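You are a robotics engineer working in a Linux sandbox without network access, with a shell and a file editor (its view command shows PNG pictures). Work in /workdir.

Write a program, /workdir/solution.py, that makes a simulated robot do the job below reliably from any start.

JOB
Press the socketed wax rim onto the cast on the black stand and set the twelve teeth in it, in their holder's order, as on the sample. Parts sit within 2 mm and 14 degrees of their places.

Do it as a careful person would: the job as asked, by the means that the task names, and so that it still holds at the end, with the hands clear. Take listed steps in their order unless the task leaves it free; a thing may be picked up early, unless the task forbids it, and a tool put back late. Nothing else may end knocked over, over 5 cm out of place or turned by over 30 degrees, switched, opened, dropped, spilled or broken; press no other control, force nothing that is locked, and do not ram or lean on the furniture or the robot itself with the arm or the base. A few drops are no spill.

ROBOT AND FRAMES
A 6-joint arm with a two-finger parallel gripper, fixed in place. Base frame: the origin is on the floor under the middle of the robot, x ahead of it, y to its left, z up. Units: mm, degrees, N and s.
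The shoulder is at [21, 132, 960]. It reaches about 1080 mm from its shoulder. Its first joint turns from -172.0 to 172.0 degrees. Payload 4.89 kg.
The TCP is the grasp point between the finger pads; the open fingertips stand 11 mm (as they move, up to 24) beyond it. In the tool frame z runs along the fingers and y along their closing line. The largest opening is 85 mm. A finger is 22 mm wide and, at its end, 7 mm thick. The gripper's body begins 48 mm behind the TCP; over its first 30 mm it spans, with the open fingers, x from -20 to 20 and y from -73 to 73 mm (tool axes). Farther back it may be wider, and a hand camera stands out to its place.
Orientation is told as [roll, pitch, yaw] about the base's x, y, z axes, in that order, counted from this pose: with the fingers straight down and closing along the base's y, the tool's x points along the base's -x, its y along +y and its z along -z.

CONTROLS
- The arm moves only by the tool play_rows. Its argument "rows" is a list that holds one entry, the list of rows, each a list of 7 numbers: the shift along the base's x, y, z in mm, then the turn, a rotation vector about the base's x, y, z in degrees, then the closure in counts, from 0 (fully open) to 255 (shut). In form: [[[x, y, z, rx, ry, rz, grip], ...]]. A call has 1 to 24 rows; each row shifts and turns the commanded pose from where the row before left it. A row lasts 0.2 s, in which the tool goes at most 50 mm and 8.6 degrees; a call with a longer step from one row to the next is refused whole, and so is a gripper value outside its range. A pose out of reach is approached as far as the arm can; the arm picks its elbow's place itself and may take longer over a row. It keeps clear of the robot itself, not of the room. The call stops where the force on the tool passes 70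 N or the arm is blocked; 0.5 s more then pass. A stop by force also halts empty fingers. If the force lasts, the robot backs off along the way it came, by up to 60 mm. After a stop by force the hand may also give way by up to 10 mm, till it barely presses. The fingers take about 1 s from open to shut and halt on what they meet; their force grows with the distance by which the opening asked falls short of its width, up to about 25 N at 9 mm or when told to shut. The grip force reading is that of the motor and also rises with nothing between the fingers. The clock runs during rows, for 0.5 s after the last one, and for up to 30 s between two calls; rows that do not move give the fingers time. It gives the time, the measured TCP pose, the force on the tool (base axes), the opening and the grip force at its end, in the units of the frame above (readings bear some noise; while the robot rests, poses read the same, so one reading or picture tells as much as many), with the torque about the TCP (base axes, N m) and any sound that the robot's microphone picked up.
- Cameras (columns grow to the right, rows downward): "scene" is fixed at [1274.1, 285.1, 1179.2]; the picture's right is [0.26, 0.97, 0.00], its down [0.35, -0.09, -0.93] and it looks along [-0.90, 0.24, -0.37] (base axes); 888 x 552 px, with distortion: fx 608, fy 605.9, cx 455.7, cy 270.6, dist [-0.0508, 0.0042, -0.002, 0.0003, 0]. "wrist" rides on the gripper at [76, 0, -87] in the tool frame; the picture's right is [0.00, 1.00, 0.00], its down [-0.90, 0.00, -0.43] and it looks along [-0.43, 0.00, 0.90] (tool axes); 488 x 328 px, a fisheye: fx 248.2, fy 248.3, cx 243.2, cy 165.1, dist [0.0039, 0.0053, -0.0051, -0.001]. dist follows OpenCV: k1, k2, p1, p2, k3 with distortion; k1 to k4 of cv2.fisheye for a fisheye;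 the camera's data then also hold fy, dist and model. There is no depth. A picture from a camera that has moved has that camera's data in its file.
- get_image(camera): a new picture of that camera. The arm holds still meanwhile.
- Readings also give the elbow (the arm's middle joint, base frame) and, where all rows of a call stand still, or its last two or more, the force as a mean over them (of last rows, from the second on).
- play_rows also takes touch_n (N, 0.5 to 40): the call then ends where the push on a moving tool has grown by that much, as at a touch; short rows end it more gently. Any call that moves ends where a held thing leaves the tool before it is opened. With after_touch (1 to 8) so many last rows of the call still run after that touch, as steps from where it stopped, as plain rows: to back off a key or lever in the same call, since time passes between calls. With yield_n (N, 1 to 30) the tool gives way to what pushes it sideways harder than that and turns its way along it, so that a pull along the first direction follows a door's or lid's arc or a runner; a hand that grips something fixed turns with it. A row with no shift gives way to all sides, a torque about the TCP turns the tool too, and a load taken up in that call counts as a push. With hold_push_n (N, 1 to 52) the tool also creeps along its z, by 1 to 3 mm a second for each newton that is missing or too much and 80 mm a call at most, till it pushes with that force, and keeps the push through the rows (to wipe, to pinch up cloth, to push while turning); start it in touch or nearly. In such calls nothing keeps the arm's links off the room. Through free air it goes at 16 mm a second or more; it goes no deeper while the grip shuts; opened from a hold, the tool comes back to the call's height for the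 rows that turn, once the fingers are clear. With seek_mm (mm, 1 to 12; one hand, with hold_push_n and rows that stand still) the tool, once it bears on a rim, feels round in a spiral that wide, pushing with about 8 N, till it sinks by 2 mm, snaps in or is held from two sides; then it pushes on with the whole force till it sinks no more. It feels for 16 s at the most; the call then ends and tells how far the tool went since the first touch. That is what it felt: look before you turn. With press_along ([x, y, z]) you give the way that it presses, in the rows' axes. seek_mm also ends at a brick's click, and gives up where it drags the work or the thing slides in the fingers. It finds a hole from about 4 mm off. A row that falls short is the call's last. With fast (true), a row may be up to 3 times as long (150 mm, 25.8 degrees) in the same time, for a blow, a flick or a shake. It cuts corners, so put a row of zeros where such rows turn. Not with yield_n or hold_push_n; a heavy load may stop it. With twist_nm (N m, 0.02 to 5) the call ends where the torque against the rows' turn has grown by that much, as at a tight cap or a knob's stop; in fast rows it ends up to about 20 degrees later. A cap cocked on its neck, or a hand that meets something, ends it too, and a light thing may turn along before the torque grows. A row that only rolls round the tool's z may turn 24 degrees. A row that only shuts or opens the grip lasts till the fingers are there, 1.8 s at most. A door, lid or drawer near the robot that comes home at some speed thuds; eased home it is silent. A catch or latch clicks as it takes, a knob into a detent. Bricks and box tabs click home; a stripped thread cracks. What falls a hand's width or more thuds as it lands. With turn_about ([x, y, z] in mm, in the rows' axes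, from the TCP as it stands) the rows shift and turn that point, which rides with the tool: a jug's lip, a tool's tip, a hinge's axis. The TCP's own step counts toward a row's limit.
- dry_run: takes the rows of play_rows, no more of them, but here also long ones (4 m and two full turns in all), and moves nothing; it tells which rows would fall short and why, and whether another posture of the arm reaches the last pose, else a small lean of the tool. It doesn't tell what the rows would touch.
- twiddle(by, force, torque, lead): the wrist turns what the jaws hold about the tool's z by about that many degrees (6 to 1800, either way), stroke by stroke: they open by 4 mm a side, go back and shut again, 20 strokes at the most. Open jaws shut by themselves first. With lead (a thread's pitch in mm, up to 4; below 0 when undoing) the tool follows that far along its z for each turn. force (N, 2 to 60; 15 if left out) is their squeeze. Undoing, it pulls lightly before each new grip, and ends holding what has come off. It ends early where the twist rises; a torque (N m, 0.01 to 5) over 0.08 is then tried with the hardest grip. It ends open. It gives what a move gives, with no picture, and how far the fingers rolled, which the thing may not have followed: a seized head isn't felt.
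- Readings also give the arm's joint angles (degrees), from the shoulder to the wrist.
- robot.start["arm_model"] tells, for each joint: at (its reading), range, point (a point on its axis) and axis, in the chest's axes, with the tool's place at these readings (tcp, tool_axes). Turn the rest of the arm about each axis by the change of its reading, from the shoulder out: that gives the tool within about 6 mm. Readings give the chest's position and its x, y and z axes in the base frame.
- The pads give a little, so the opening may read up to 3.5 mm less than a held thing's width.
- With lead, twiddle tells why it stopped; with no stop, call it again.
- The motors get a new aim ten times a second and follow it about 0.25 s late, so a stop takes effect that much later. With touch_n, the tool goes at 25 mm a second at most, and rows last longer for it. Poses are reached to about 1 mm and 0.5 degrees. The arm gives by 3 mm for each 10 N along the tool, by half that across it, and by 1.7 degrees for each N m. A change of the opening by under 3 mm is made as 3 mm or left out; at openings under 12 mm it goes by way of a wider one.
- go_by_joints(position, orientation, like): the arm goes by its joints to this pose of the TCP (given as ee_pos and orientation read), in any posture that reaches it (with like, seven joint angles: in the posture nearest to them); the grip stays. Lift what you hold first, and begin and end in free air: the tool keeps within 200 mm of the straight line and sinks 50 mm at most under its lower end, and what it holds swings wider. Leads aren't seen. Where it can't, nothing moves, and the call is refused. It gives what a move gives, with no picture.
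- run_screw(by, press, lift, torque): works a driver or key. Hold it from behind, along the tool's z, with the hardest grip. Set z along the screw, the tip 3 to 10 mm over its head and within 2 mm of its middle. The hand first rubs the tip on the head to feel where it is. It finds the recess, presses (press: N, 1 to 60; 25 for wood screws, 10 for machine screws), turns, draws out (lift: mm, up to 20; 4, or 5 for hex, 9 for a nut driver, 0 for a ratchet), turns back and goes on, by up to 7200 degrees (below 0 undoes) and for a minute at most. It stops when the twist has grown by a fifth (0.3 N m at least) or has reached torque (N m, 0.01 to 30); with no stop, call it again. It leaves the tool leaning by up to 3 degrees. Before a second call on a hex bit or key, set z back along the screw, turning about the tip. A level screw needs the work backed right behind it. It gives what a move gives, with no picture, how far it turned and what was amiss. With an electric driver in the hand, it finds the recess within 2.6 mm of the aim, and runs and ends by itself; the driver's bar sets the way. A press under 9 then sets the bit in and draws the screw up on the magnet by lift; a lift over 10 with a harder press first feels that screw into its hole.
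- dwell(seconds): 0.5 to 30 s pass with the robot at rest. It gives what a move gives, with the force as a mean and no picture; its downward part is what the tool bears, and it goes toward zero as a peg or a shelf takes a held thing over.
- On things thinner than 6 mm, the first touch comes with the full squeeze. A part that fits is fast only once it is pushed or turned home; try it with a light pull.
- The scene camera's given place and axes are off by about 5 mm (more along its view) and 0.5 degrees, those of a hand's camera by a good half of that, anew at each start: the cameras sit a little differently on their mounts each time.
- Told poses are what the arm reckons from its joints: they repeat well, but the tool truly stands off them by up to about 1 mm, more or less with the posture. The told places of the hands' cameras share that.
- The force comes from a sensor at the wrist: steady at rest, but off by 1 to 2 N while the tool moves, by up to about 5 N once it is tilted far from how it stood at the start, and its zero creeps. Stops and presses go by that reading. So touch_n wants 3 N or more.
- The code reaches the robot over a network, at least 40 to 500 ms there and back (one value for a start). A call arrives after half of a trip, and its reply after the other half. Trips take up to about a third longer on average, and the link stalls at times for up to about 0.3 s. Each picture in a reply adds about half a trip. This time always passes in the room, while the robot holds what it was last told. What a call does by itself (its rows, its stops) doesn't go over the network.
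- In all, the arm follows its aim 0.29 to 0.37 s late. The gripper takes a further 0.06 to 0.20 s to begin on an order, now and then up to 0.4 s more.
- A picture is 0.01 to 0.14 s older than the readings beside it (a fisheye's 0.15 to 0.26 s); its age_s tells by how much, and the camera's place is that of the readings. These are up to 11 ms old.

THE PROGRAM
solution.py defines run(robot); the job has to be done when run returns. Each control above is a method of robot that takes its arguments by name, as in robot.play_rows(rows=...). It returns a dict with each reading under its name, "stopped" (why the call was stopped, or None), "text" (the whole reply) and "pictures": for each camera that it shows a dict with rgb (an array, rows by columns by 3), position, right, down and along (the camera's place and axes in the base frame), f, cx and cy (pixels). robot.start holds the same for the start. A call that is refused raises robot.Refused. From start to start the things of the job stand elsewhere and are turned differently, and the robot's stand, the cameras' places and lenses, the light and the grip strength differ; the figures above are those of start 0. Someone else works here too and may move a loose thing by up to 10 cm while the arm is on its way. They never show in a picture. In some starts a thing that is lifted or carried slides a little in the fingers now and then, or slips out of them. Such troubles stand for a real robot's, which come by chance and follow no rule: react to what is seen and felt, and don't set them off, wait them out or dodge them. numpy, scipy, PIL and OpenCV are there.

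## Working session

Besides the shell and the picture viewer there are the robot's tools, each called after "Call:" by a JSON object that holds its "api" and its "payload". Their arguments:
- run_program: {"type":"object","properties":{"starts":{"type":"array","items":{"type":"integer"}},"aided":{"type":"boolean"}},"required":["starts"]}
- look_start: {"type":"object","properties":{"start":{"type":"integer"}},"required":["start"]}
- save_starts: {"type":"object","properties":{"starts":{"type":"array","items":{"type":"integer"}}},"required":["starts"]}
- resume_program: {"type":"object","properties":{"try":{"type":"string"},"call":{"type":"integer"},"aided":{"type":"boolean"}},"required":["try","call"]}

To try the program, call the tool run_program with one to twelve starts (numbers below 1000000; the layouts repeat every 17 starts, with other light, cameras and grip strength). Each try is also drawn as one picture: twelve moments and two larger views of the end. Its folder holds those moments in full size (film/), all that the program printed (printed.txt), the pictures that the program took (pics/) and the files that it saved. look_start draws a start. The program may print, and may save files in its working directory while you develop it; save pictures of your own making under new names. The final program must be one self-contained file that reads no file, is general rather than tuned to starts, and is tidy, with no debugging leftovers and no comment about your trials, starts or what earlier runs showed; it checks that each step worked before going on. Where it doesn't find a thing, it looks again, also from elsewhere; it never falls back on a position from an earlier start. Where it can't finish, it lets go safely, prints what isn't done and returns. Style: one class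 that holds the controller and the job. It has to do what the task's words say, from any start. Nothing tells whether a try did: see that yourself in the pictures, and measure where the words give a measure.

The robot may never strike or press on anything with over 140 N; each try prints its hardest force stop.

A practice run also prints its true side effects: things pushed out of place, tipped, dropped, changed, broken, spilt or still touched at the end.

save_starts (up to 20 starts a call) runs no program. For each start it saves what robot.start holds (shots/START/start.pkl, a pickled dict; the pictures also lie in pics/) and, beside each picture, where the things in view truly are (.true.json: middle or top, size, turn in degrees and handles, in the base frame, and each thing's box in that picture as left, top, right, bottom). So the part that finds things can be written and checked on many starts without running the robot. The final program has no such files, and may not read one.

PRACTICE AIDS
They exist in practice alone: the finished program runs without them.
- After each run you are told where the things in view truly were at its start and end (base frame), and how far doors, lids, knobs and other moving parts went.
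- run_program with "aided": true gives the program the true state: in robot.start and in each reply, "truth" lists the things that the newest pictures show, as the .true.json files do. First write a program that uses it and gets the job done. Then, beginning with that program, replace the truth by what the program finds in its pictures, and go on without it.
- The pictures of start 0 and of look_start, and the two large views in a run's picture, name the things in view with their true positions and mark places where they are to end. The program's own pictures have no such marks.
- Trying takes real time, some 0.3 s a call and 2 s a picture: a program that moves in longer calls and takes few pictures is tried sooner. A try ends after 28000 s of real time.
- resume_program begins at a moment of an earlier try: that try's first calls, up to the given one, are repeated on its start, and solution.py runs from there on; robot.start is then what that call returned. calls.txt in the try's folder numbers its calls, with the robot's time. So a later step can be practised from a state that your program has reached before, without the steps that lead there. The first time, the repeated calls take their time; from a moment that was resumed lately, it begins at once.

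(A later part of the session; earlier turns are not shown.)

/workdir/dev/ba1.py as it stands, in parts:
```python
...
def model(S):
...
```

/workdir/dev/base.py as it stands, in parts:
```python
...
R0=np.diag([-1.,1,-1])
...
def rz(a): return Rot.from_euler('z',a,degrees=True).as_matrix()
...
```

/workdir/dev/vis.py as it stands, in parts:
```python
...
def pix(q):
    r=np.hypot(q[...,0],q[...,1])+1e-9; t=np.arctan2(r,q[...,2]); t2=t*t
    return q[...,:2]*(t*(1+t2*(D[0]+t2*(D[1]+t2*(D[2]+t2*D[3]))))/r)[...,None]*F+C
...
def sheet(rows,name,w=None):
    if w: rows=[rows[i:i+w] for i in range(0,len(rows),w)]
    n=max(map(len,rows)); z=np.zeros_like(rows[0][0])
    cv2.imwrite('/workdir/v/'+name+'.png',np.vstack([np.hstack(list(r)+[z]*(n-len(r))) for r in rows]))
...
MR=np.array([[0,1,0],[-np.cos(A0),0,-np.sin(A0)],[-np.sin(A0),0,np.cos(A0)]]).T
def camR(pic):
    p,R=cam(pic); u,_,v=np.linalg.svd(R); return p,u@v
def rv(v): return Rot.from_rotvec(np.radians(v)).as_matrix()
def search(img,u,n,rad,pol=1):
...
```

```bash
cd /workdir/dev; cat > g4.py <<'EOF'
from vis import *
from scipy.optimize import least_squares
L=pickle.load(open('../runs/008_start10/log.pkl','rb'))
S=np.array([[23.45,12.1,79.8,7.7,6.6],[21.41,3.03,74.5,4.3,6.4],[19.06,-4.2,69.05,4.3,6.4],[15.68,-11.47,61,4.5,5.4],[11.22,-17.93,48.5,4.1,3.5],[4.68,-23.04,24,5.8,4.2]])
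exec(open('ba1.py').read().split('def model')[1].split('def pr(')[0].join(['def model','']))
he=np.array([4.14,-1.91,3.03,.07,.19,-.11])
def pr(d,X,dv):
    p,R=camR(d['pic']); return pix((X-p-dv-R@he[:3])@R@rv(he[3:6]))
P,N=model(S);Ro=rz(-56.86);o=np.array([320.62,624.86,795.6])+Ro@[0,128.385,0];X=P@Ro.T+o;T=np.cross(N,[0,0,1])@Ro.T;N=N@Ro.T
cum=np.zeros(6)
for d in L:
    if d['tag']=='grip':continue
    g=np.log(d['pic']['rgb'].astype(np.float32).mean(2)+10);e=np.zeros(3)
    for rad in (3,1.5):
        u=pr(d,X,e);t=pr(d,X+.1*T,e)-u;n0=pr(d,X+.1*N,e)-u
        n=np.c_[-t[:,1],t[:,0]];n/=np.linalg.norm(n,axis=1)[:,None];n*=np.sign((n*n0).sum(1))[:,None]
        q,w=search(g,u,n,rad);w=np.clip(w/.15,0,1)
        e=least_squares(lambda e:((pr(d,X,e)-q)*n).sum(1)*w,e,loss='soft_l1',f_scale=.4).x
    cum+=d['tag'];p,R=camR(d['pic']);Rt=R@MR.T;tp=p-Rt@[76.33,0,-86.74]
    print(cum.round(2),'ee',(np.array(d['read']['ee_pos'])-[440,700,825]).round(1),'cam',(tp-[440,700,825]).round(2),Rot.from_matrix(Rt@(rz(20)@R0).T).as_rotvec(degrees=True).round(2),'vis-told',e.round(2))
ims=[]
for d in L:
    if d['tag']!='grip':continue
    w=d['read']['grip_width'];im=cv2.resize(d['pic']['rgb'][:,:,::-1],None,fx=5,fy=5,interpolation=cv2.INTER_CUBIC)
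    im=((im/255.)**.7*255).astype(np.uint8)
    for X in [(x,s*y,z) for x in (11,-11) for s in (1,-1) for y in (w/2,w/2+7) for z in (24,-13.5)]:
        u=pix((np.array(X)-[76.33,0,-86.74]-MR@he[:3])@MR@rv(he[3:]));cv2.circle(im,tuple(np.round(u*5+2).astype(int)),2,(0,0,255),-1)
    ims.append(im[900:1330,1000:1380])
sheet(ims,'a',5)
EOF
python3 g4.py
```

```text
[0. 0. 0. 0. 0. 0.] ee [ 0.5  0.  -0.7] cam [-0.25 -0.38 -1.41] [ 0.11 -0.23  0.03] vis-told [ 0.02  0.07 -0.45]
[0.2 0.  0.  0.  0.  0. ] ee [ 0.5  0.  -0.6] cam [-0.25 -0.38 -1.4 ] [ 0.11 -0.23  0.03] vis-told [ 0.    0.13 -0.28]
[0.4 0.  0.  0.  0.  0. ] ee [ 0.5  0.  -0.6] cam [-0.25 -0.38 -1.4 ] [ 0.11 -0.23  0.03] vis-told [-0.01  0.13 -0.25]
[0.6 0.  0.  0.  0.  0. ] ee [ 1.3  0.2 -0.5] cam [ 0.81 -0.07 -1.24] [ 0.11 -0.2   0.05] vis-told [-0.09  0.16 -0.26]
[0.8 0.  0.  0.  0.  0. ] ee [ 1.3  0.2 -0.6] cam [ 0.81 -0.07 -1.34] [ 0.11 -0.2   0.05] vis-told [-0.07  0.14 -0.33]
[1. 0. 0. 0. 0. 0.] ee [ 1.2  0.2 -0.6] cam [ 0.71 -0.07 -1.34] [ 0.11 -0.2   0.05] vis-told [-0.01  0.12 -0.29]
[1.2 0.  0.  0.  0.  0. ] ee [ 1.2  0.2 -0.6] cam [ 0.71 -0.07 -1.34] [ 0.11 -0.2   0.05] vis-told [-0.04  0.13 -0.25]
[1.4 0.  0.  0.  0.  0. ] ee [ 1.2  0.2 -0.6] cam [ 0.71 -0.07 -1.34] [ 0.11 -0.2   0.05] vis-told [ 0.    0.15 -0.33]
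[1.6 0.  0.  0.  0.  0. ] ee [ 1.3  0.2 -0.6] cam [ 0.71 -0.07 -1.34] [ 0.11 -0.2   0.05] vis-told [-0.03  0.13 -0.25]
[1.8 0.  0.  0.  0.  0. ] ee [ 2.5  0.6 -0.5] cam [ 1.74  0.2  -1.52] [ 0.11 -0.22  0.02] vis-told [ 0.1   0.22 -0.2 ]
[2. 0. 0. 0. 0. 0.] ee [ 2.4  0.5 -0.6] cam [ 1.64  0.2  -1.52] [ 0.11 -0.22  0.03] vis-told [ 0.04  0.19 -0.16]
[2.2 0.  0.  0.  0.  0. ] ee [ 2.7 -0.7 -0.9] cam [ 2.14 -0.8  -1.42] [ 0.1  -0.22  0.04] vis-told [-0.13  0.2  -0.4 ]
[2.4 0.  0.  0.  0.  0. ] ee [ 2.7 -0.6 -0.8] cam [ 2.15 -0.69 -1.31] [ 0.1  -0.23  0.04] vis-told [-0.1   0.13 -0.39]
[2.6 0.  0.  0.  0.  0. ] ee [ 2.7 -0.6 -0.8] cam [ 2.15 -0.69 -1.31] [ 0.1  -0.23  0.04] vis-told [-0.1   0.13 -0.38]
[2.8 0.  0.  0.  0.  0. ] ee [ 3.5 -0.2 -0.5] cam [ 2.64 -0.38 -1.12] [ 0.12 -0.22  0.03] vis-told [ 0.42  0.17 -0.64]
[2.6 0.  0.  0.  0.  0. ] ee [ 3.3 -0.1 -0.4] cam [ 2.54 -0.38 -1.12] [ 0.12 -0.22  0.03] vis-told [ 0.2   0.18 -0.45]
[2.4 0.  0.  0.  0.  0. ] ee [ 3.3 -0.2 -0.4] cam [ 2.54 -0.38 -1.12] [ 0.12 -0.22  0.03] vis-told [ 0.2   0.18 -0.48]
[2.2 0.  0.  0.  0.  0. ] ee [ 3.3 -0.2 -0.4] cam [ 2.54 -0.38 -1.12] [ 0.12 -0.22  0.03] vis-told [ 0.19  0.18 -0.46]
[2. 0. 0. 0. 0. 0.] ee [ 2.6 -0.4 -0.5] cam [ 1.54 -0.46 -1.31] [ 0.12 -0.22  0.04] vis-told [ 0.16 -0.13 -0.34]
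[1.8 0.  0.  0.  0.  0. ] ee [ 2.7 -0.4 -0.5] cam [ 1.64 -0.46 -1.31] [ 0.13 -0.22  0.03] vis-told [ 0.12 -0.11 -0.16]
[1.6 0.  0.  0.  0.  0. ] ee [ 2.7 -0.4 -0.5] cam [ 1.64 -0.46 -1.31] [ 0.13 -0.22  0.03] vis-told [ 0.1  -0.12 -0.11]
[1.4 0.  0.  0.  0.  0. ] ee [ 2.7 -0.4 -0.5] cam [ 1.64 -0.46 -1.31] [ 0.13 -0.22  0.03] vis-told [ 0.13 -0.09 -0.19]
[1.2 0.  0.  0.  0.  0. ] ee [ 1.2  0.1 -0.5] cam [ 0.56 -0.15 -1.29] [ 0.11 -0.23  0.05] vis-told [-0.13  0.15 -0.19]
[1. 0. 0. 0. 0. 0.] ee [ 1.6  0.  -0.5] cam [ 0.64 -0.26 -1.31] [ 0.12 -0.22  0.05] vis-told [ 0.2   0.06 -0.27]
[0.8 0.  0.  0.  0.  0. ] ee [ 1.6  0.  -0.5] cam [ 0.65 -0.26 -1.3 ] [ 0.12 -0.23  0.05] vis-told [ 0.21  0.07 -0.29]
[0.6 0.  0.  0.  0.  0. ] ee [ 1.6  0.  -0.5] cam [ 0.65 -0.26 -1.3 ] [ 0.12 -0.23  0.05] vis-told [ 0.24  0.08 -0.33]
[0.4 0.  0.  0.  0.  0. ] ee [ 1.6  0.  -0.5] cam [ 0.65 -0.26 -1.3 ] [ 0.12 -0.23  0.05] vis-told [ 0.22  0.08 -0.29]
[0.2 0.  0.  0.  0.  0. ] ee [ 0.4 -0.7 -0.7] cam [ 0.04 -0.59 -1.42] [ 0.1  -0.22  0.04] vis-told [-0.09  0.04 -0.39]
[0. 0. 0. 0. 0. 0.] ee [ 0.5 -0.7 -0.6] cam [ 0.04 -0.59 -1.42] [ 0.1  -0.22  0.04] vis-told [-0.03  0.08 -0.33]
[0.  0.2 0.  0.  0.  0. ] ee [ 0.3  0.5 -0.6] cam [-0.55  0.22 -1.31] [ 0.11 -0.23  0.04] vis-told [ 0.16  0.16 -0.23]
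[0.  0.4 0.  0.  0.  0. ] ee [ 0.5  0.3 -0.6] cam [-0.34  0.03 -1.19] [ 0.12 -0.23  0.04] vis-told [ 0.16  0.08 -0.36]
[0.  0.6 0.  0.  0.  0. ] ee [ 0.5  0.3 -0.6] cam [-0.34  0.03 -1.19] [ 0.12 -0.23  0.04] vis-told [ 0.14  0.06 -0.33]
[0.  0.8 0.  0.  0.  0. ] ee [ 0.5  0.3 -0.6] cam [-0.34  0.03 -1.19] [ 0.12 -0.23  0.04] vis-told [ 0.21  0.09 -0.49]
[0. 1. 0. 0. 0. 0.] ee [ 0.5  1.1 -0.5] cam [-0.44  1.14 -1.59] [ 0.12 -0.23  0.04] vis-told [-0.08 -0.04  0.06]
[0.  1.2 0.  0.  0.  0. ] ee [ 0.5  1.1 -0.5] cam [-0.34  1.03 -1.59] [ 0.12 -0.23  0.04] vis-told [-0.18 -0.01  0.05]
[0.  1.4 0.  0.  0.  0. ] ee [ 0.5  1.1 -0.5] cam [-0.34  1.13 -1.59] [ 0.12 -0.23  0.04] vis-told [-0.18 -0.1   0.05]
[0.  1.6 0.  0.  0.  0. ] ee [ 0.5  1.1 -0.5] cam [-0.34  1.03 -1.59] [ 0.12 -0.23  0.04] vis-told [-0.2  -0.    0.05]
[0.  1.8 0.  0.  0.  0. ] ee [ 0.5  1.1 -0.5] cam [-0.34  1.03 -1.59] [ 0.12 -0.23  0.04] vis-told [-0.19 -0.01  0.04]
[0. 2. 0. 0. 0. 0.] ee [ 1.   2.5 -0.4] cam [ 0.05  2.14 -1.2 ] [ 0.12 -0.23  0.05] vis-told [ 0.17  0.3  -0.27]
[ 0.   2.  -0.2  0.   0.   0. ] ee [ 1.   2.4 -0.5] cam [ 0.04  2.04 -1.31] [ 0.12 -0.22  0.04] vis-told [ 0.09  0.31 -0.29]
[ 0.   2.  -0.4  0.   0.   0. ] ee [ 1.   2.4 -0.5] cam [ 0.04  2.04 -1.31] [ 0.12 -0.22  0.04] vis-told [ 0.06  0.3  -0.26]
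[ 0.   2.  -0.6  0.   0.   0. ] ee [ 1.   2.4 -0.5] cam [ 0.04  2.03 -1.31] [ 0.11 -0.22  0.04] vis-told [ 0.04  0.29 -0.21]
[ 0.   2.  -0.8  0.   0.   0. ] ee [ 0.8  2.3 -1.5] cam [-0.07  2.16 -2.51] [ 0.13 -0.22  0.05] vis-told [ 0.18  0.16 -0.07]
[ 0.  2. -1.  0.  0.  0.] ee [ 0.8  2.3 -1.5] cam [-0.07  2.16 -2.51] [ 0.13 -0.22  0.05] vis-told [0.16 0.16 0.01]
[ 0.   2.  -1.2  0.   0.   0. ] ee [ 0.8  2.3 -1.5] cam [-0.07  2.16 -2.51] [ 0.13 -0.22  0.05] vis-told [0.16 0.16 0.02]
[ 0.   2.  -1.4  0.   0.   0. ] ee [ 0.8  2.3 -1.5] cam [-0.07  2.16 -2.51] [ 0.13 -0.22  0.05] vis-told [0.17 0.16 0.02]
[ 0.   2.  -1.6  0.   0.   0. ] ee [ 0.8  2.3 -1.5] cam [-0.07  2.16 -2.51] [ 0.13 -0.22  0.05] vis-told [ 0.18  0.16 -0.03]
[ 0.   2.  -1.8  0.   0.   0. ] ee [ 0.8  2.5 -2.5] cam [ 0.14  2.15 -3.2 ] [ 0.12 -0.22  0.04] vis-told [-0.01  0.19 -0.48]
[ 0.  2. -2.  0.  0.  0.] ee [ 0.8  2.5 -2.4] cam [ 0.15  2.15 -3.1 ] [ 0.12 -0.22  0.04] vis-told [-0.02  0.18 -0.45]
[ 0.   2.  -2.2  0.   0.   0. ] ee [ 0.8  2.5 -2.4] cam [ 0.15  2.15 -3.1 ] [ 0.12 -0.22  0.04] vis-told [-0.01  0.2  -0.47]
[ 0.   2.  -2.4  0.   0.   0. ] ee [ 0.8  2.5 -2.4] cam [ 0.15  2.15 -3.1 ] [ 0.12 -0.22  0.04] vis-told [-0.02  0.2  -0.47]
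[ 0.    2.   -2.4   0.    0.15  0.  ] ee [ 0.8  2.5 -2.4] cam [ 0.15  2.15 -3.1 ] [ 0.12 -0.22  0.04] vis-told [-0.    0.19 -0.51]
[ 0.   2.  -2.4  0.   0.3  0. ] ee [ 0.8  2.5 -2.4] cam [ 0.15  2.15 -3.1 ] [ 0.12 -0.22  0.04] vis-told [-0.    0.19 -0.48]
[ 0.    2.   -2.4   0.    0.45  0.  ] ee [ 0.9  2.5 -2.4] cam [ 0.02  2.28 -3.18] [-0.05  0.25  0.04] vis-told [ 0.21  0.09 -0.34]
[ 0.   2.  -2.4  0.   0.6  0. ] ee [ 0.9  2.5 -2.4] cam [ 0.04  2.27 -3.17] [-0.06  0.24  0.04] vis-told [ 0.15  0.1  -0.34]
[ 0.    2.   -2.4   0.    0.75  0.  ] ee [ 0.4  2.1 -2.4] cam [-0.79  1.9  -3.2 ] [0.22 0.86 0.04] vis-told [ 0.62  0.29 -0.51]
[ 0.   2.  -2.4  0.   0.9  0. ] ee [ 0.4  2.2 -2.4] cam [-0.44  2.16 -3.63] [0.13 0.69 0.05] vis-told [ 0.14 -0.05 -0.  ]
[ 0.    2.   -2.4   0.    1.05  0.  ] ee [ 0.4  2.2 -2.4] cam [-0.44  2.16 -3.53] [0.13 0.69 0.04] vis-told [ 0.16 -0.05 -0.08]
[ 0.   2.  -2.4  0.   1.2  0. ] ee [ 0.4  2.1 -2.5] cam [-0.33  1.55 -3.38] [-0.06  1.14  0.03] vis-told [-0.02  0.37 -0.19]
[ 0.    2.   -2.4   0.    1.35  0.  ] ee [ 0.4  2.  -2.6] cam [-0.31  1.6  -3.35] [-0.03  1.13  0.03] vis-told [ 0.06  0.24 -0.36]
[ 0.   2.  -2.4  0.   1.5  0. ] ee [ 0.4  2.  -2.6] cam [-0.31  1.6  -3.35] [-0.03  1.13  0.03] vis-told [ 0.03  0.24 -0.32]
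[ 0.   2.  -2.4  0.   1.5  0.2] ee [ 0.4  2.  -2.6] cam [-0.31  1.6  -3.35] [-0.03  1.13  0.03] vis-told [ 0.03  0.24 -0.31]
[ 0.   2.  -2.4  0.   1.5  0.4] ee [ 0.4  2.  -2.6] cam [-0.31  1.6  -3.35] [-0.03  1.13  0.03] vis-told [ 0.03  0.23 -0.35]
[ 0.   2.  -2.4  0.   1.5  0.6] ee [ 0.6  2.  -2.5] cam [-0.1   1.72 -3.24] [0.44 1.3  0.52] vis-told [-0.08  0.15 -0.36]
[ 0.   2.  -2.4  0.   1.5  0.8] ee [ 0.5  1.7 -2.7] cam [-0.23  1.71 -3.36] [0.42 1.31 0.53] vis-told [-0.03  0.04 -0.18]
[ 0.   2.  -2.4  0.   1.5  1. ] ee [ 0.5  1.7 -2.7] cam [-0.23  1.71 -3.36] [0.42 1.31 0.53] vis-told [-0.02  0.03 -0.2 ]
[ 0.   2.  -2.4  0.   1.5  1.2] ee [ 0.5  1.7 -2.6] cam [-0.35  1.52 -3.54] [0.42 1.3  1.04] vis-told [ 0.2   0.23 -0.16]
[ 0.   2.  -2.4  0.   1.5  1.4] ee [ 0.5  1.7 -2.7] cam [-0.34  1.51 -3.44] [0.42 1.3  1.03] vis-told [ 0.17  0.24 -0.26]
[ 0.   2.  -2.4  0.   1.5  1.6] ee [ 0.5  1.7 -2.6] cam [-0.12  1.55 -3.35] [0.42 1.31 1.55] vis-told [-0.03  0.22 -0.24]
[ 0.2  2.  -2.4  0.   1.5  1.6] ee [ 0.5  1.7 -2.6] cam [-0.21  1.53 -3.35] [0.42 1.31 1.54] vis-told [ 0.07  0.23 -0.31]
[ 0.4  2.  -2.4  0.   1.5  1.6] ee [ 0.5  1.7 -2.6] cam [-0.11  1.53 -3.35] [0.42 1.31 1.54] vis-told [-0.03  0.24 -0.26]
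[ 0.6  2.  -2.4  0.   1.5  1.6] ee [ 0.5  1.7 -2.6] cam [-0.11  1.53 -3.35] [0.42 1.31 1.54] vis-told [-0.02  0.24 -0.28]
[ 0.8  2.  -2.4  0.   1.5  1.6] ee [ 1.5  2.  -2.6] cam [ 0.7   1.96 -3.14] [0.43 1.3  1.54] vis-told [ 0.15  0.11 -0.57]
[ 1.   2.  -2.4  0.   1.5  1.6] ee [ 1.5  2.  -2.5] cam [ 0.71  1.96 -3.13] [0.44 1.3  1.54] vis-told [ 0.09  0.12 -0.44]
[ 1.2  2.  -2.4  0.   1.5  1.6] ee [ 1.5  2.  -2.5] cam [ 0.71  1.96 -3.13] [0.44 1.3  1.54] vis-told [ 0.1   0.14 -0.44]
[ 1.4  2.  -2.4  0.   1.5  1.6] ee [ 1.5  2.  -2.5] cam [ 0.71  1.96 -3.13] [0.43 1.3  1.54] vis-told [ 0.1   0.11 -0.49]
[ 1.6  2.  -2.4  0.   1.5  1.6] ee [ 1.5  2.  -2.5] cam [ 0.71  1.96 -3.13] [0.43 1.3  1.54] vis-told [ 0.08  0.11 -0.49]
[ 1.8  2.  -2.4  0.   1.5  1.6] ee [ 2.7  1.4 -2.6] cam [ 2.01  1.03 -3.43] [0.43 1.3  1.52] vis-told [ 0.06  0.41 -0.12]
[ 2.   2.  -2.4  0.   1.5  1.6] ee [ 2.7  1.4 -2.6] cam [ 2.02  1.13 -3.43] [0.43 1.3  1.53] vis-told [ 0.08  0.3  -0.12]
[ 2.2  2.  -2.4  0.   1.5  1.6] ee [ 2.7  1.4 -2.6] cam [ 2.02  1.13 -3.43] [0.43 1.3  1.53] vis-told [ 0.03  0.3  -0.04]
[ 2.4  2.  -2.4  0.   1.5  1.6] ee [ 2.7  1.4 -2.6] cam [ 2.02  1.13 -3.43] [0.43 1.3  1.53] vis-told [ 0.06  0.29 -0.09]
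[ 2.4  2.  -2.4 -0.3  1.5  1.6] ee [ 2.6  1.4 -2.6] cam [ 2.07  1.4  -3.37] [-0.05  1.14  1.52] vis-told [-0.07  0.06 -0.22]
[ 2.4  2.  -2.4 -0.6  1.5  1.6] ee [ 2.6  2.8 -3.6] cam [ 2.13  2.58 -4.12] [-0.4   1.3   1.53] vis-told [-0.23  0.08  0.1 ]
[ 2.4  2.  -2.4 -0.9  1.5  1.6] ee [ 2.7  2.7 -3.5] cam [ 2.23  2.49 -4.11] [-0.39  1.3   1.53] vis-told [-0.12  0.09 -0.26]
[ 2.4  2.  -2.4 -1.2  1.5  1.6] ee [ 2.6  2.8 -3.5] cam [ 1.84  2.55 -4.38] [-0.88  1.16  1.54] vis-told [ 0.18  0.11 -0.04]
[ 2.4  2.  -2.4 -1.5  1.5  1.6] ee [ 2.7  2.9 -3.5] cam [ 2.03  2.52 -4.1 ] [-1.53  1.44  1.52] vis-told [ 0.14  0.23 -0.28]
[ 2.4  2.  -2.4 -1.8  1.5  1.6] ee [ 2.8  2.9 -3.5] cam [ 2.12  2.51 -4.1 ] [-1.53  1.45  1.51] vis-told [-0.01  0.23 -0.28]
[ 2.4  2.  -2.4 -2.1  1.5  1.6] ee [ 2.8  3.1 -3.2] cam [ 2.19  2.71 -3.99] [-1.99  1.28  1.51] vis-told [ 0.01  0.16 -0.11]
[ 2.4  2.  -2.4 -2.4  1.5  1.6] ee [ 2.8  3.1 -3.3] cam [ 2.17  2.73 -4.1 ] [-1.98  1.29  1.51] vis-told [ 0.04  0.18 -0.05]
```

View /workdir/v/a.png

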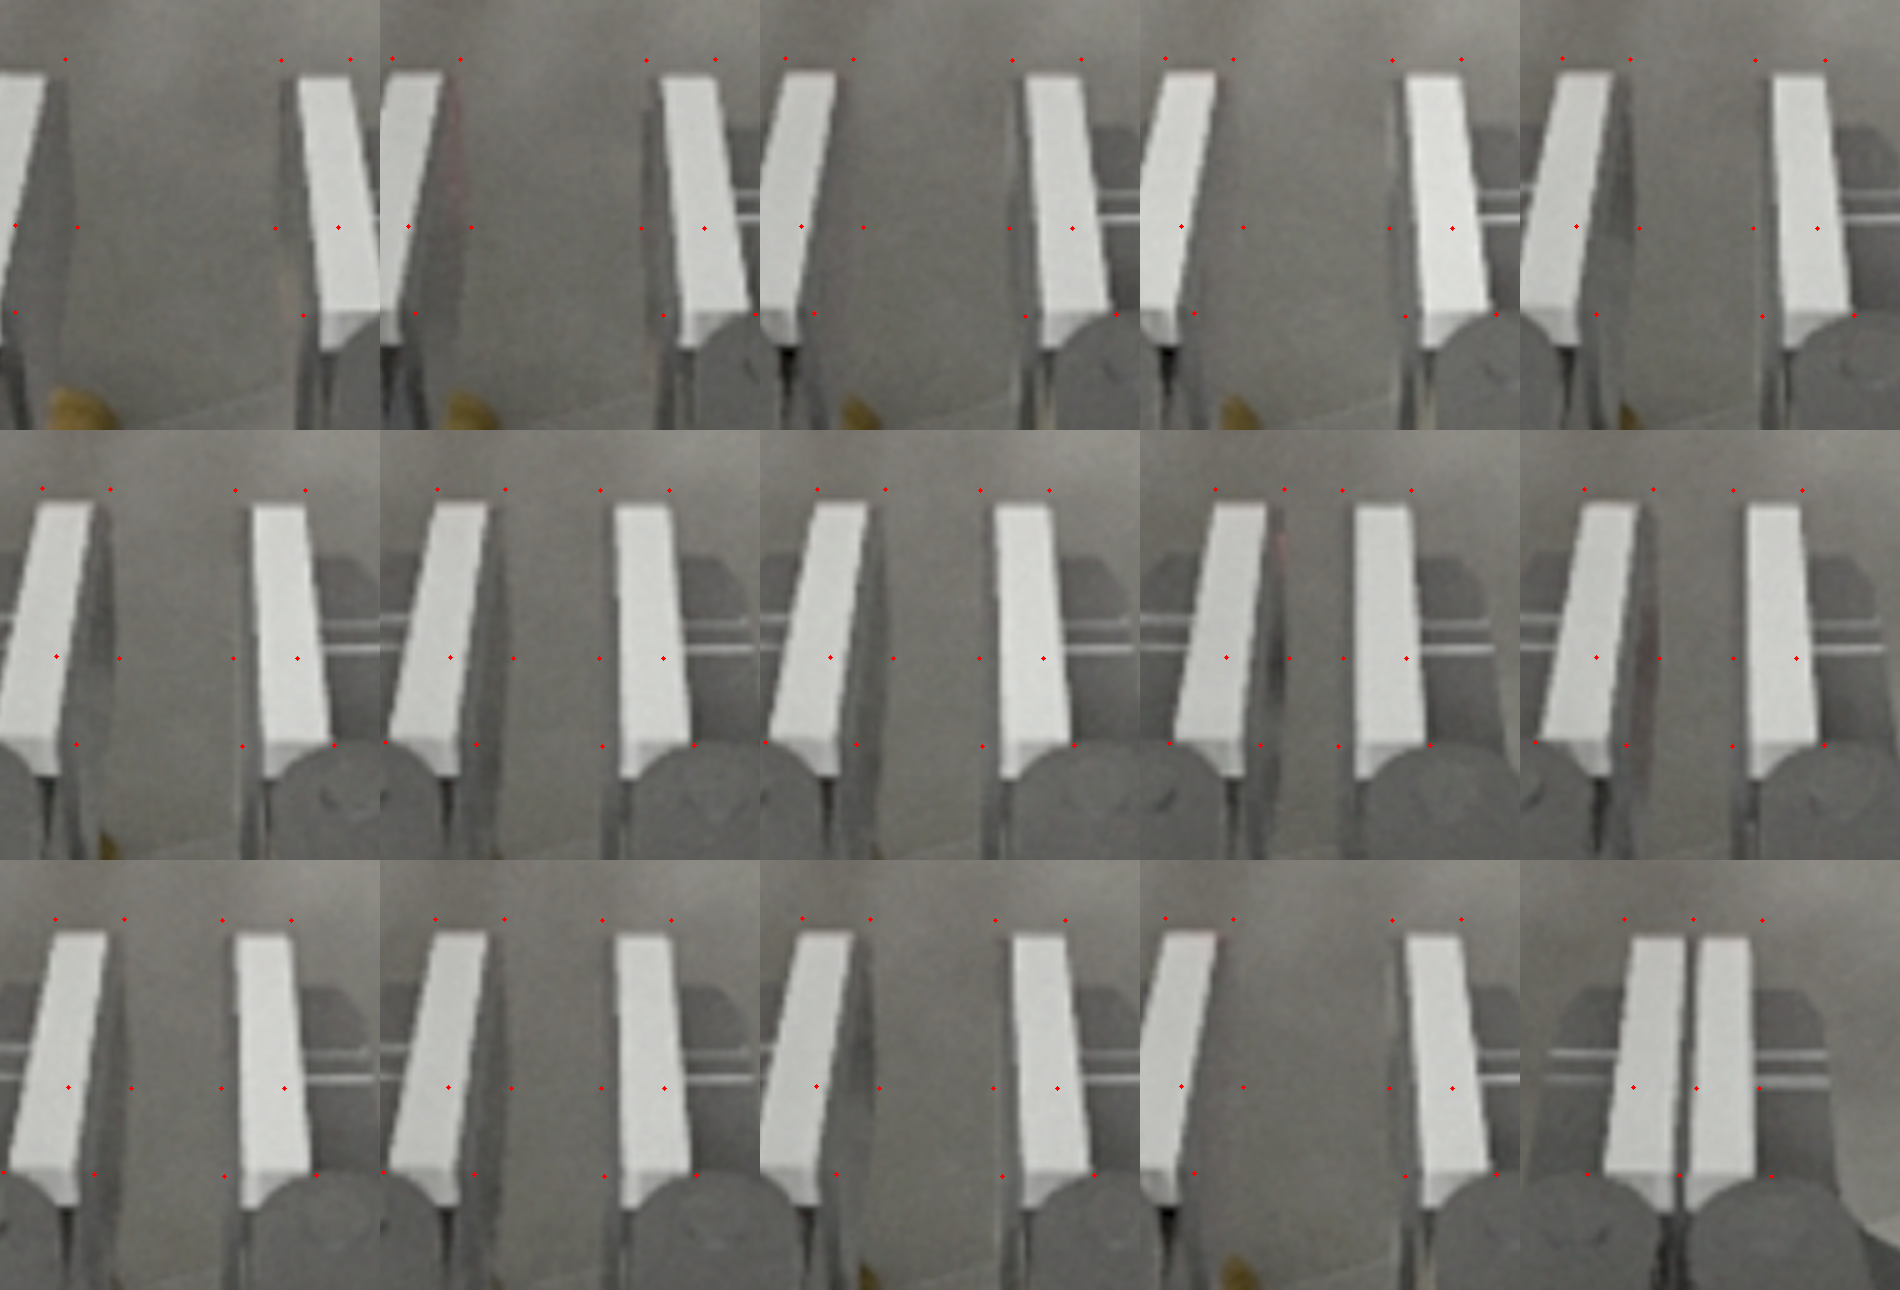

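```bash
cd /workdir && ls . dev runs v | head -150 && cat dev/base.py
```

```text
.:
dev
pics
runs
shots
solution.py
start0
v

dev:
ba1.py
ba2.py
ba3.py
base.py
e1.py
e2.py
e3.py
e4.py
fake.py
g1.py
g2.py
g3.py
g4.py
sh.pkl
vis.py

runs:
002_start10
003_start0
004_start10
005_start12
005_start9
006_start12
006_start9
007_start1
007_start12
008_start10

v:
a.png
b.png
c.png
import numpy as np, pickle, time
from scipy.spatial.transform import Rotation as Rot
R0=np.diag([-1.,1,-1])
CAM=np.array([76.,0,-87])
def rz(a): return Rot.from_euler('z',a,degrees=True).as_matrix()
def ry(a): return Rot.from_euler('y',a,degrees=True).as_matrix()
def rx(a): return Rot.from_euler('x',a,degrees=True).as_matrix()
def wrap(a): return (a+180)%360-180
class Arm:
    def __init__(s,robot):
        s.r=robot; s.last=robot.start; s.grip=0; s.log=[]
        s.sync()
    def meas(s):
        return np.array(s.last['ee_pos'],float), Rot.from_euler('xyz',s.last['orientation'],degrees=True).as_matrix()@R0
    def sync(s): s.p,s.R=s.meas()
    def play(s,rows,**k):
        for i in range(0,len(rows),24):
            s.last=s.r.play_rows(rows=[[list(map(float,r[:6]))+[int(r[6])] for r in rows[i:i+24]]],**k)
            if s.last['stopped']:
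                print('STOP',s.last['stopped']); s.sync(); return False
        return True
    def yaw_of(s,R):
        y=R[:,1]; return np.degrees(np.arctan2(-y[0],y[1]))
    def move(s,p,R=None,v=45,w=8,settle=0,q=None,**k):
        p=np.array(p,float); R=s.R if R is None else R
        j=s.last['joint angles']; s.sync()
        y0=s.yaw_of(s.R); y1=s.yaw_of(R)
        az=np.degrees(np.arctan2(p[1],p[0]))-np.degrees(np.arcsin(138/np.hypot(p[0]-60,p[1])))+3
        cur=j[0]-j[6]; y0=cur+wrap(y0-cur)
        if q is not None: az=q[0]-q[5]
        elif abs(wrap(y1-y0))<3: az=y0
        y1=az+wrap(y1-az)
        T0=rz(-y0)@s.R; T1=rz(-y1)@R
        dv=Rot.from_matrix(T1@T0.T).as_rotvec()
        n=int(max(1,np.ceil(np.linalg.norm(p-s.p)/v),np.ceil(np.hypot(y1-y0,np.degrees(np.linalg.norm(dv)))/w)))
        rows=[];Rp=s.R
        for i in range(1,n+1):
            t=i/n; Ri=rz(y0+(y1-y0)*t)@Rot.from_rotvec(dv*t).as_matrix()@T0
            rows.append([*((p-s.p)/n),*Rot.from_matrix(Ri@Rp.T).as_rotvec(degrees=True),s.grip]); Rp=Ri
        rows+=[[0]*6+[s.grip]]*settle
        s.p,s.R=p,R
        return s.play(rows,**k)
    def setgrip(s,g,n=1):
        s.grip=g; s.play([[0]*6+[g]]*n)
    def shot(s,tag,cam='wrist'):
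        r=s.r.get_image(camera=cam)
        d={k:v for k,v in r.items() if k!='pictures'}
        d['pic']=dict(r['pictures'][cam]); d['tag']=tag; d['read']={k:v for k,v in s.last.items() if k not in ('pictures','truth')}; d['cmd']=(s.p.copy(),s.R.copy())
        s.log.append(d); return d
    def save(s): pickle.dump(s.log,open('log.pkl','wb'))

class Kin:
    def __init__(s,start):
        m=start['arm_model']; k=[0,1,3,4,5,6]
        s.at=np.array(m['at'])[k]; s.rng=np.array(m['range'])[k]
        o=np.array(start['chest position'])
        s.pt=np.array(m['point'])[k]+o; s.ax=np.array(m['axis'])[k]; s.ax/=np.linalg.norm(s.ax,axis=1)[:,None]
        s.tcp=np.array(m['tcp'])+o; s.R=np.array(m['tool_axes']).T
    def fk(s,q):
        Rs=Rot.from_rotvec(s.ax*np.radians(q-s.at)[:,None]).as_matrix()
        R=np.eye(3);t=np.zeros(3);P=[];A=[]
        for i in range(6):
            P.append(R@s.pt[i]+t);A.append(R@s.ax[i])
            t=R@(s.pt[i]-Rs[i]@s.pt[i])+t; R=R@Rs[i]
        return R@s.tcp+t,R@s.R,np.array(P),np.array(A)
    def ik(s,p,R):
        az=np.degrees(np.arctan2(p[1],p[0]-60))-12
        y=R[:,1]; yaw=np.degrees(np.arctan2(-y[0],y[1]))
        q=np.array([az,45,70,115,90,wrap(az-yaw)],float)
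        for it in range(40):
            c,Rc,P,A=s.fk(q)
            e=np.r_[p-c,300*Rot.from_matrix(R@Rc.T).as_rotvec()]
            if np.abs(e).max()<.2:
                q[5]=wrap(q[5])
                if np.all(q>s.rng[:,0]+4) and np.all(q<s.rng[:,1]-4): return q,P
                return None
            J=np.vstack([np.cross(A,c-P).T,300*A.T])
            d=np.degrees(np.linalg.solve(J.T@J+10*np.eye(6),J.T@e))
            q+=d*min(1,20/np.abs(d).max()); q[2]=max(q[2],2)
        return None
def box(x,y,z,st=5):
    g=np.meshgrid(*[np.linspace(a,b,int(np.ceil((b-a)/st))+1) for a,b in (x,y,z)])
    return np.stack(g,-1).reshape(-1,3)
def hand(w):
    tip=np.interp(w,[0,20,52,70,85],[24,24,21,16.5,11]);h=w/2
    f=np.vstack([box((-11,11),(h,h+7.5),(tip-38,tip)),box((-8,8),(h,h+14),(tip-40,tip-6)),box((-15,15),(h,h+35),(tip-60,tip-40)),box((-20,20),(0,75),(-100,-40),10)])
    return np.vstack([f,f*[1,-1,1],box((-55,42),(-42,42),(-240,-85),15),box((62,102),(-14,14),(-122,-84),7)])
```

```bash
cd /workdir && cat dev/vis.py && cat dev/ba1.py
```

```text
import cv2,numpy as np,pickle
from base import *
F=np.array([248.2,248.3]);C=np.array([243.2,165.1]);D=np.array([0.0039,0.0053,-0.0051,-0.001])
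def pix(q):
    r=np.hypot(q[...,0],q[...,1])+1e-9; t=np.arctan2(r,q[...,2]); t2=t*t
    return q[...,:2]*(t*(1+t2*(D[0]+t2*(D[1]+t2*(D[2]+t2*D[3]))))/r)[...,None]*F+C
def ray(u):
    m=(u-C)/F; r=np.linalg.norm(m,axis=-1)+1e-9; t=r.copy()
    for _ in range(4):
        t2=t*t; t=r/(1+t2*(D[0]+t2*(D[1]+t2*(D[2]+t2*D[3]))))
    return np.concatenate([m*(np.sin(t)/r)[...,None],np.cos(t)[...,None]],-1)
def cam(pic): return np.array(pic['position']),np.array([pic['right'],pic['down'],pic['along']]).T
def proj(pic,P):
    p,R=cam(pic); return pix((P-p)@R)
def crop(pic,c,half=11,S=10):
    p,R=cam(pic); d=c-p; d/=np.linalg.norm(d); r=np.cross(d,[0,0,1.]); r/=np.linalg.norm(r); dn=np.cross(d,r)
    g=np.arange(-half,half,1/S); u,v=np.meshgrid(g,g)
    m=proj(pic,c+u[...,None]*r+v[...,None]*dn).astype(np.float32)
    return cv2.remap(pic['rgb'][:,:,::-1].copy(),m,None,cv2.INTER_CUBIC)
def sheet(rows,name,w=None):
    if w: rows=[rows[i:i+w] for i in range(0,len(rows),w)]
    n=max(map(len,rows)); z=np.zeros_like(rows[0][0])
    cv2.imwrite('/workdir/v/'+name+'.png',np.vstack([np.hstack(list(r)+[z]*(n-len(r))) for r in rows]))
def txt(im,t,y=12): cv2.putText(im,str(t),(2,y),0,.42,(0,255,255)); return im
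A0=np.radians(25.5)
MR=np.array([[0,1,0],[-np.cos(A0),0,-np.sin(A0)],[-np.sin(A0),0,np.cos(A0)]]).T
def camR(pic):
    p,R=cam(pic); u,_,v=np.linalg.svd(R); return p,u@v
def rv(v): return Rot.from_rotvec(np.radians(v)).as_matrix()
def search(img,u,n,rad,pol=1):
    s=np.arange(-rad-1,rad+1.01,.25)
    m=(u[:,None]+n[:,None]*s[None,:,None]).astype(np.float32)
    pr=cv2.remap(img,m,None,cv2.INTER_CUBIC,borderMode=cv2.BORDER_REPLICATE)
    g=pr[:,6:]-pr[:,:-6]; s=s[3:-3]
    g=np.linalg.norm(g,axis=2) if g.ndim==3 else g*pol
    k=np.argmax(g[:,1:-1],1)+1; i=np.arange(len(u))
    a,b,c=g[i,k-1],g[i,k],g[i,k+1]
    ok=(b>=a)&(b>=c)&(b>0)&(u[:,0]>5)&(u[:,0]<482)&(u[:,1]>5)&(u[:,1]<322)
    off=s[k]+.25*np.clip(.5*(a-c)/np.minimum(a-2*b+c,-1e-6),-1,1)
    return u+n*off[:,None],b*ok
np.set_printoptions(suppress=True,linewidth=170)
def outline(U,step=1.5):
    """U: list of projected vertex arrays -> (i,j,t,n) in concatenated indexing"""
    out=[];base=0;H=[]
    for u in U:
        h=cv2.convexHull(u.astype(np.float32),returnPoints=False)[:,0]
        e=u[np.roll(h,-1)]-u[h];l=np.linalg.norm(e,axis=1)+1e-9;n=np.c_[e[:,1],-e[:,0]]/l[:,None]
        c=np.r_[0,np.cumsum(l)];s=np.arange(step/2,c[-1],step);k=np.searchsorted(c,s)-1;t=(s-c[k])/l[k]
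        out.append((h[k]+base,np.roll(h,-1)[k]+base,t,n[k],u[h[k]]+e[k]*t[:,None]));H.append((n,(n*u[h]).sum(1)));base+=len(u)
    R=[]
    for a,o in enumerate(out):
        keep=np.ones(len(o[0]),bool)
        for b,(n,d) in enumerate(H):
            if a!=b: keep&=(o[4]@n.T-d).max(1)>(.05 if b<a else -.05)
        R.append([x[keep] for x in o])
    return [np.concatenate(x) for x in zip(*R)]
def balance(rgb):
    x=rgb.astype(np.float32);s=x[40:200:2,100:390:2].reshape(-1,3);l=s.mean(1)
    m=(np.ptp(s,axis=1)<.25*l)&(l>25)&(l<170)
    return x/np.median(s[m]/l[m,None],0)
def ivory(rgb,k=2.5):
    x=balance(rgb);return x.mean(2)+k*(np.minimum(x[...,0],x[...,1])-x[...,2])
from vis import *
from scipy.optimize import least_squares
import sys
L=pickle.load(open('../runs/004_start10/log.pkl','rb'))
V=[d for d in L if d['tag']=='rim']
S0=np.array([[24.2,14.5,82,8.2,6.6],[22.1,4.9,75,4.9,6.2],[19.8,-2.3,69,4.9,6.2],[16.3,-9.9,60,4.8,5.2],[11.5,-16.5,48,4.4,3.5],[4.9,-21.7,25,5.8,4]])
def model(S):
    P=[];N=[]
    for sg in (1,-1):
        for x,y,a,l,w in S:
            t=np.array([np.cos(np.radians(a)),np.sin(np.radians(a)),0]);n=np.array([-t[1],t[0],0]);c=np.array([x,y,0]);m=np.array([sg,1,1])
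            for f in (-.25,0,.25):
                for e in (1,-1):
                    P+=[(c+e*t*l/2+f*w*n)*m,(c+e*n*w/2+f*l*t)*m];N+=[e*t*m,e*n*m]
    return np.array(P),np.array(N)
def pr(d,he,X,dv=np.zeros(3)):
    p,R=camR(d['pic']); return pix((X-p-dv-R@he[:3])@R@rv(he[3:6]))
def world(o,P): return P@(rz(o[3])@rv([o[4],o[5],0])).T+o[:3]
o=np.array([426,694,796,-57,0,0.]);he=np.zeros(6);S=S0.copy()
for d in V: d['g']=np.log(d['pic']['rgb'].astype(np.float32).mean(2)+10)
def meas(rad,dv,coarse=False):
    P,N=model(S);M=[]
    T=np.cross(N,[0,0,1])
    for d,e in zip(V,dv):
        u=pr(d,he,world(o,P),e);t=pr(d,he,world(o,P+.1*T),e)-u;n0=pr(d,he,world(o,P+.1*N),e)-u
        n=np.c_[-t[:,1],t[:,0]];n/=np.linalg.norm(n,axis=1)[:,None];n*=np.sign((n*n0).sum(1))[:,None]
        if coarse:
            sh=np.stack(np.meshgrid(np.arange(-18,19),np.arange(-18,19)),-1).reshape(-1,1,2)
            f=lambda k:cv2.remap(d['g'],(u+sh+k*n).astype(np.float32),None,1)
            u=u+sh[np.argmax(np.clip(f(1.5)-f(-1.5),-.2,.2).sum(1))]
        q,w=search(d['g'],u,n,rad);M.append((q,n,np.clip(w/.15,0,1)*(w>.04)))
    return M
dv=np.zeros((len(V),3))
for it,(rad,free) in enumerate([(2,0),(2,0),(1.5,0),(1.5,1),(1.5,1)]):
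    M=meas(rad,dv,it==0)
    def res(x):
        P,_=model(x[12:42].reshape(6,5));X=world(x[:6],P);e=x[42:].reshape(-1,3)
        return np.concatenate([((pr(d,x[6:12],X,e[i])-q)*n).sum(1)*w for i,(d,(q,n,w)) in enumerate(zip(V,M))]+[e.ravel()*(1 if free else 1000)])
    r=least_squares(res,np.r_[o,he,S.ravel(),dv.ravel()],loss='soft_l1',f_scale=.4,max_nfev=12);x=r.x
    o,he,S,dv=x[:6],x[6:12],x[12:42].reshape(6,5),x[42:].reshape(-1,3)
    print(np.sqrt(np.mean(r.fun**2)).round(3),o.round(2),he.round(2))
print(S.round(2))
for d,e in zip(V,dv): 
    R=Rot.from_euler('xyz',d['read']['orientation'],degrees=True).as_matrix()@R0
    print(e.round(2),d['read']['joint angles'],(d['pic']['position']-R@[76.3,0,-87]-d['read']['ee_pos']).round(1))
P,_=model(S);ims=[]
for d,e in zip(V,dv):
    im=cv2.resize(d['pic']['rgb'][:,:,::-1],None,fx=3,fy=3,interpolation=cv2.INTER_CUBIC)
    for u in pr(d,he,world(o,P),e): cv2.circle(im,tuple(np.round(u*3+1).astype(int)),1,(0,255,0),-1)
    ims.append(im[130:680,400:1060])
sheet(ims[:9],'a',3)
```

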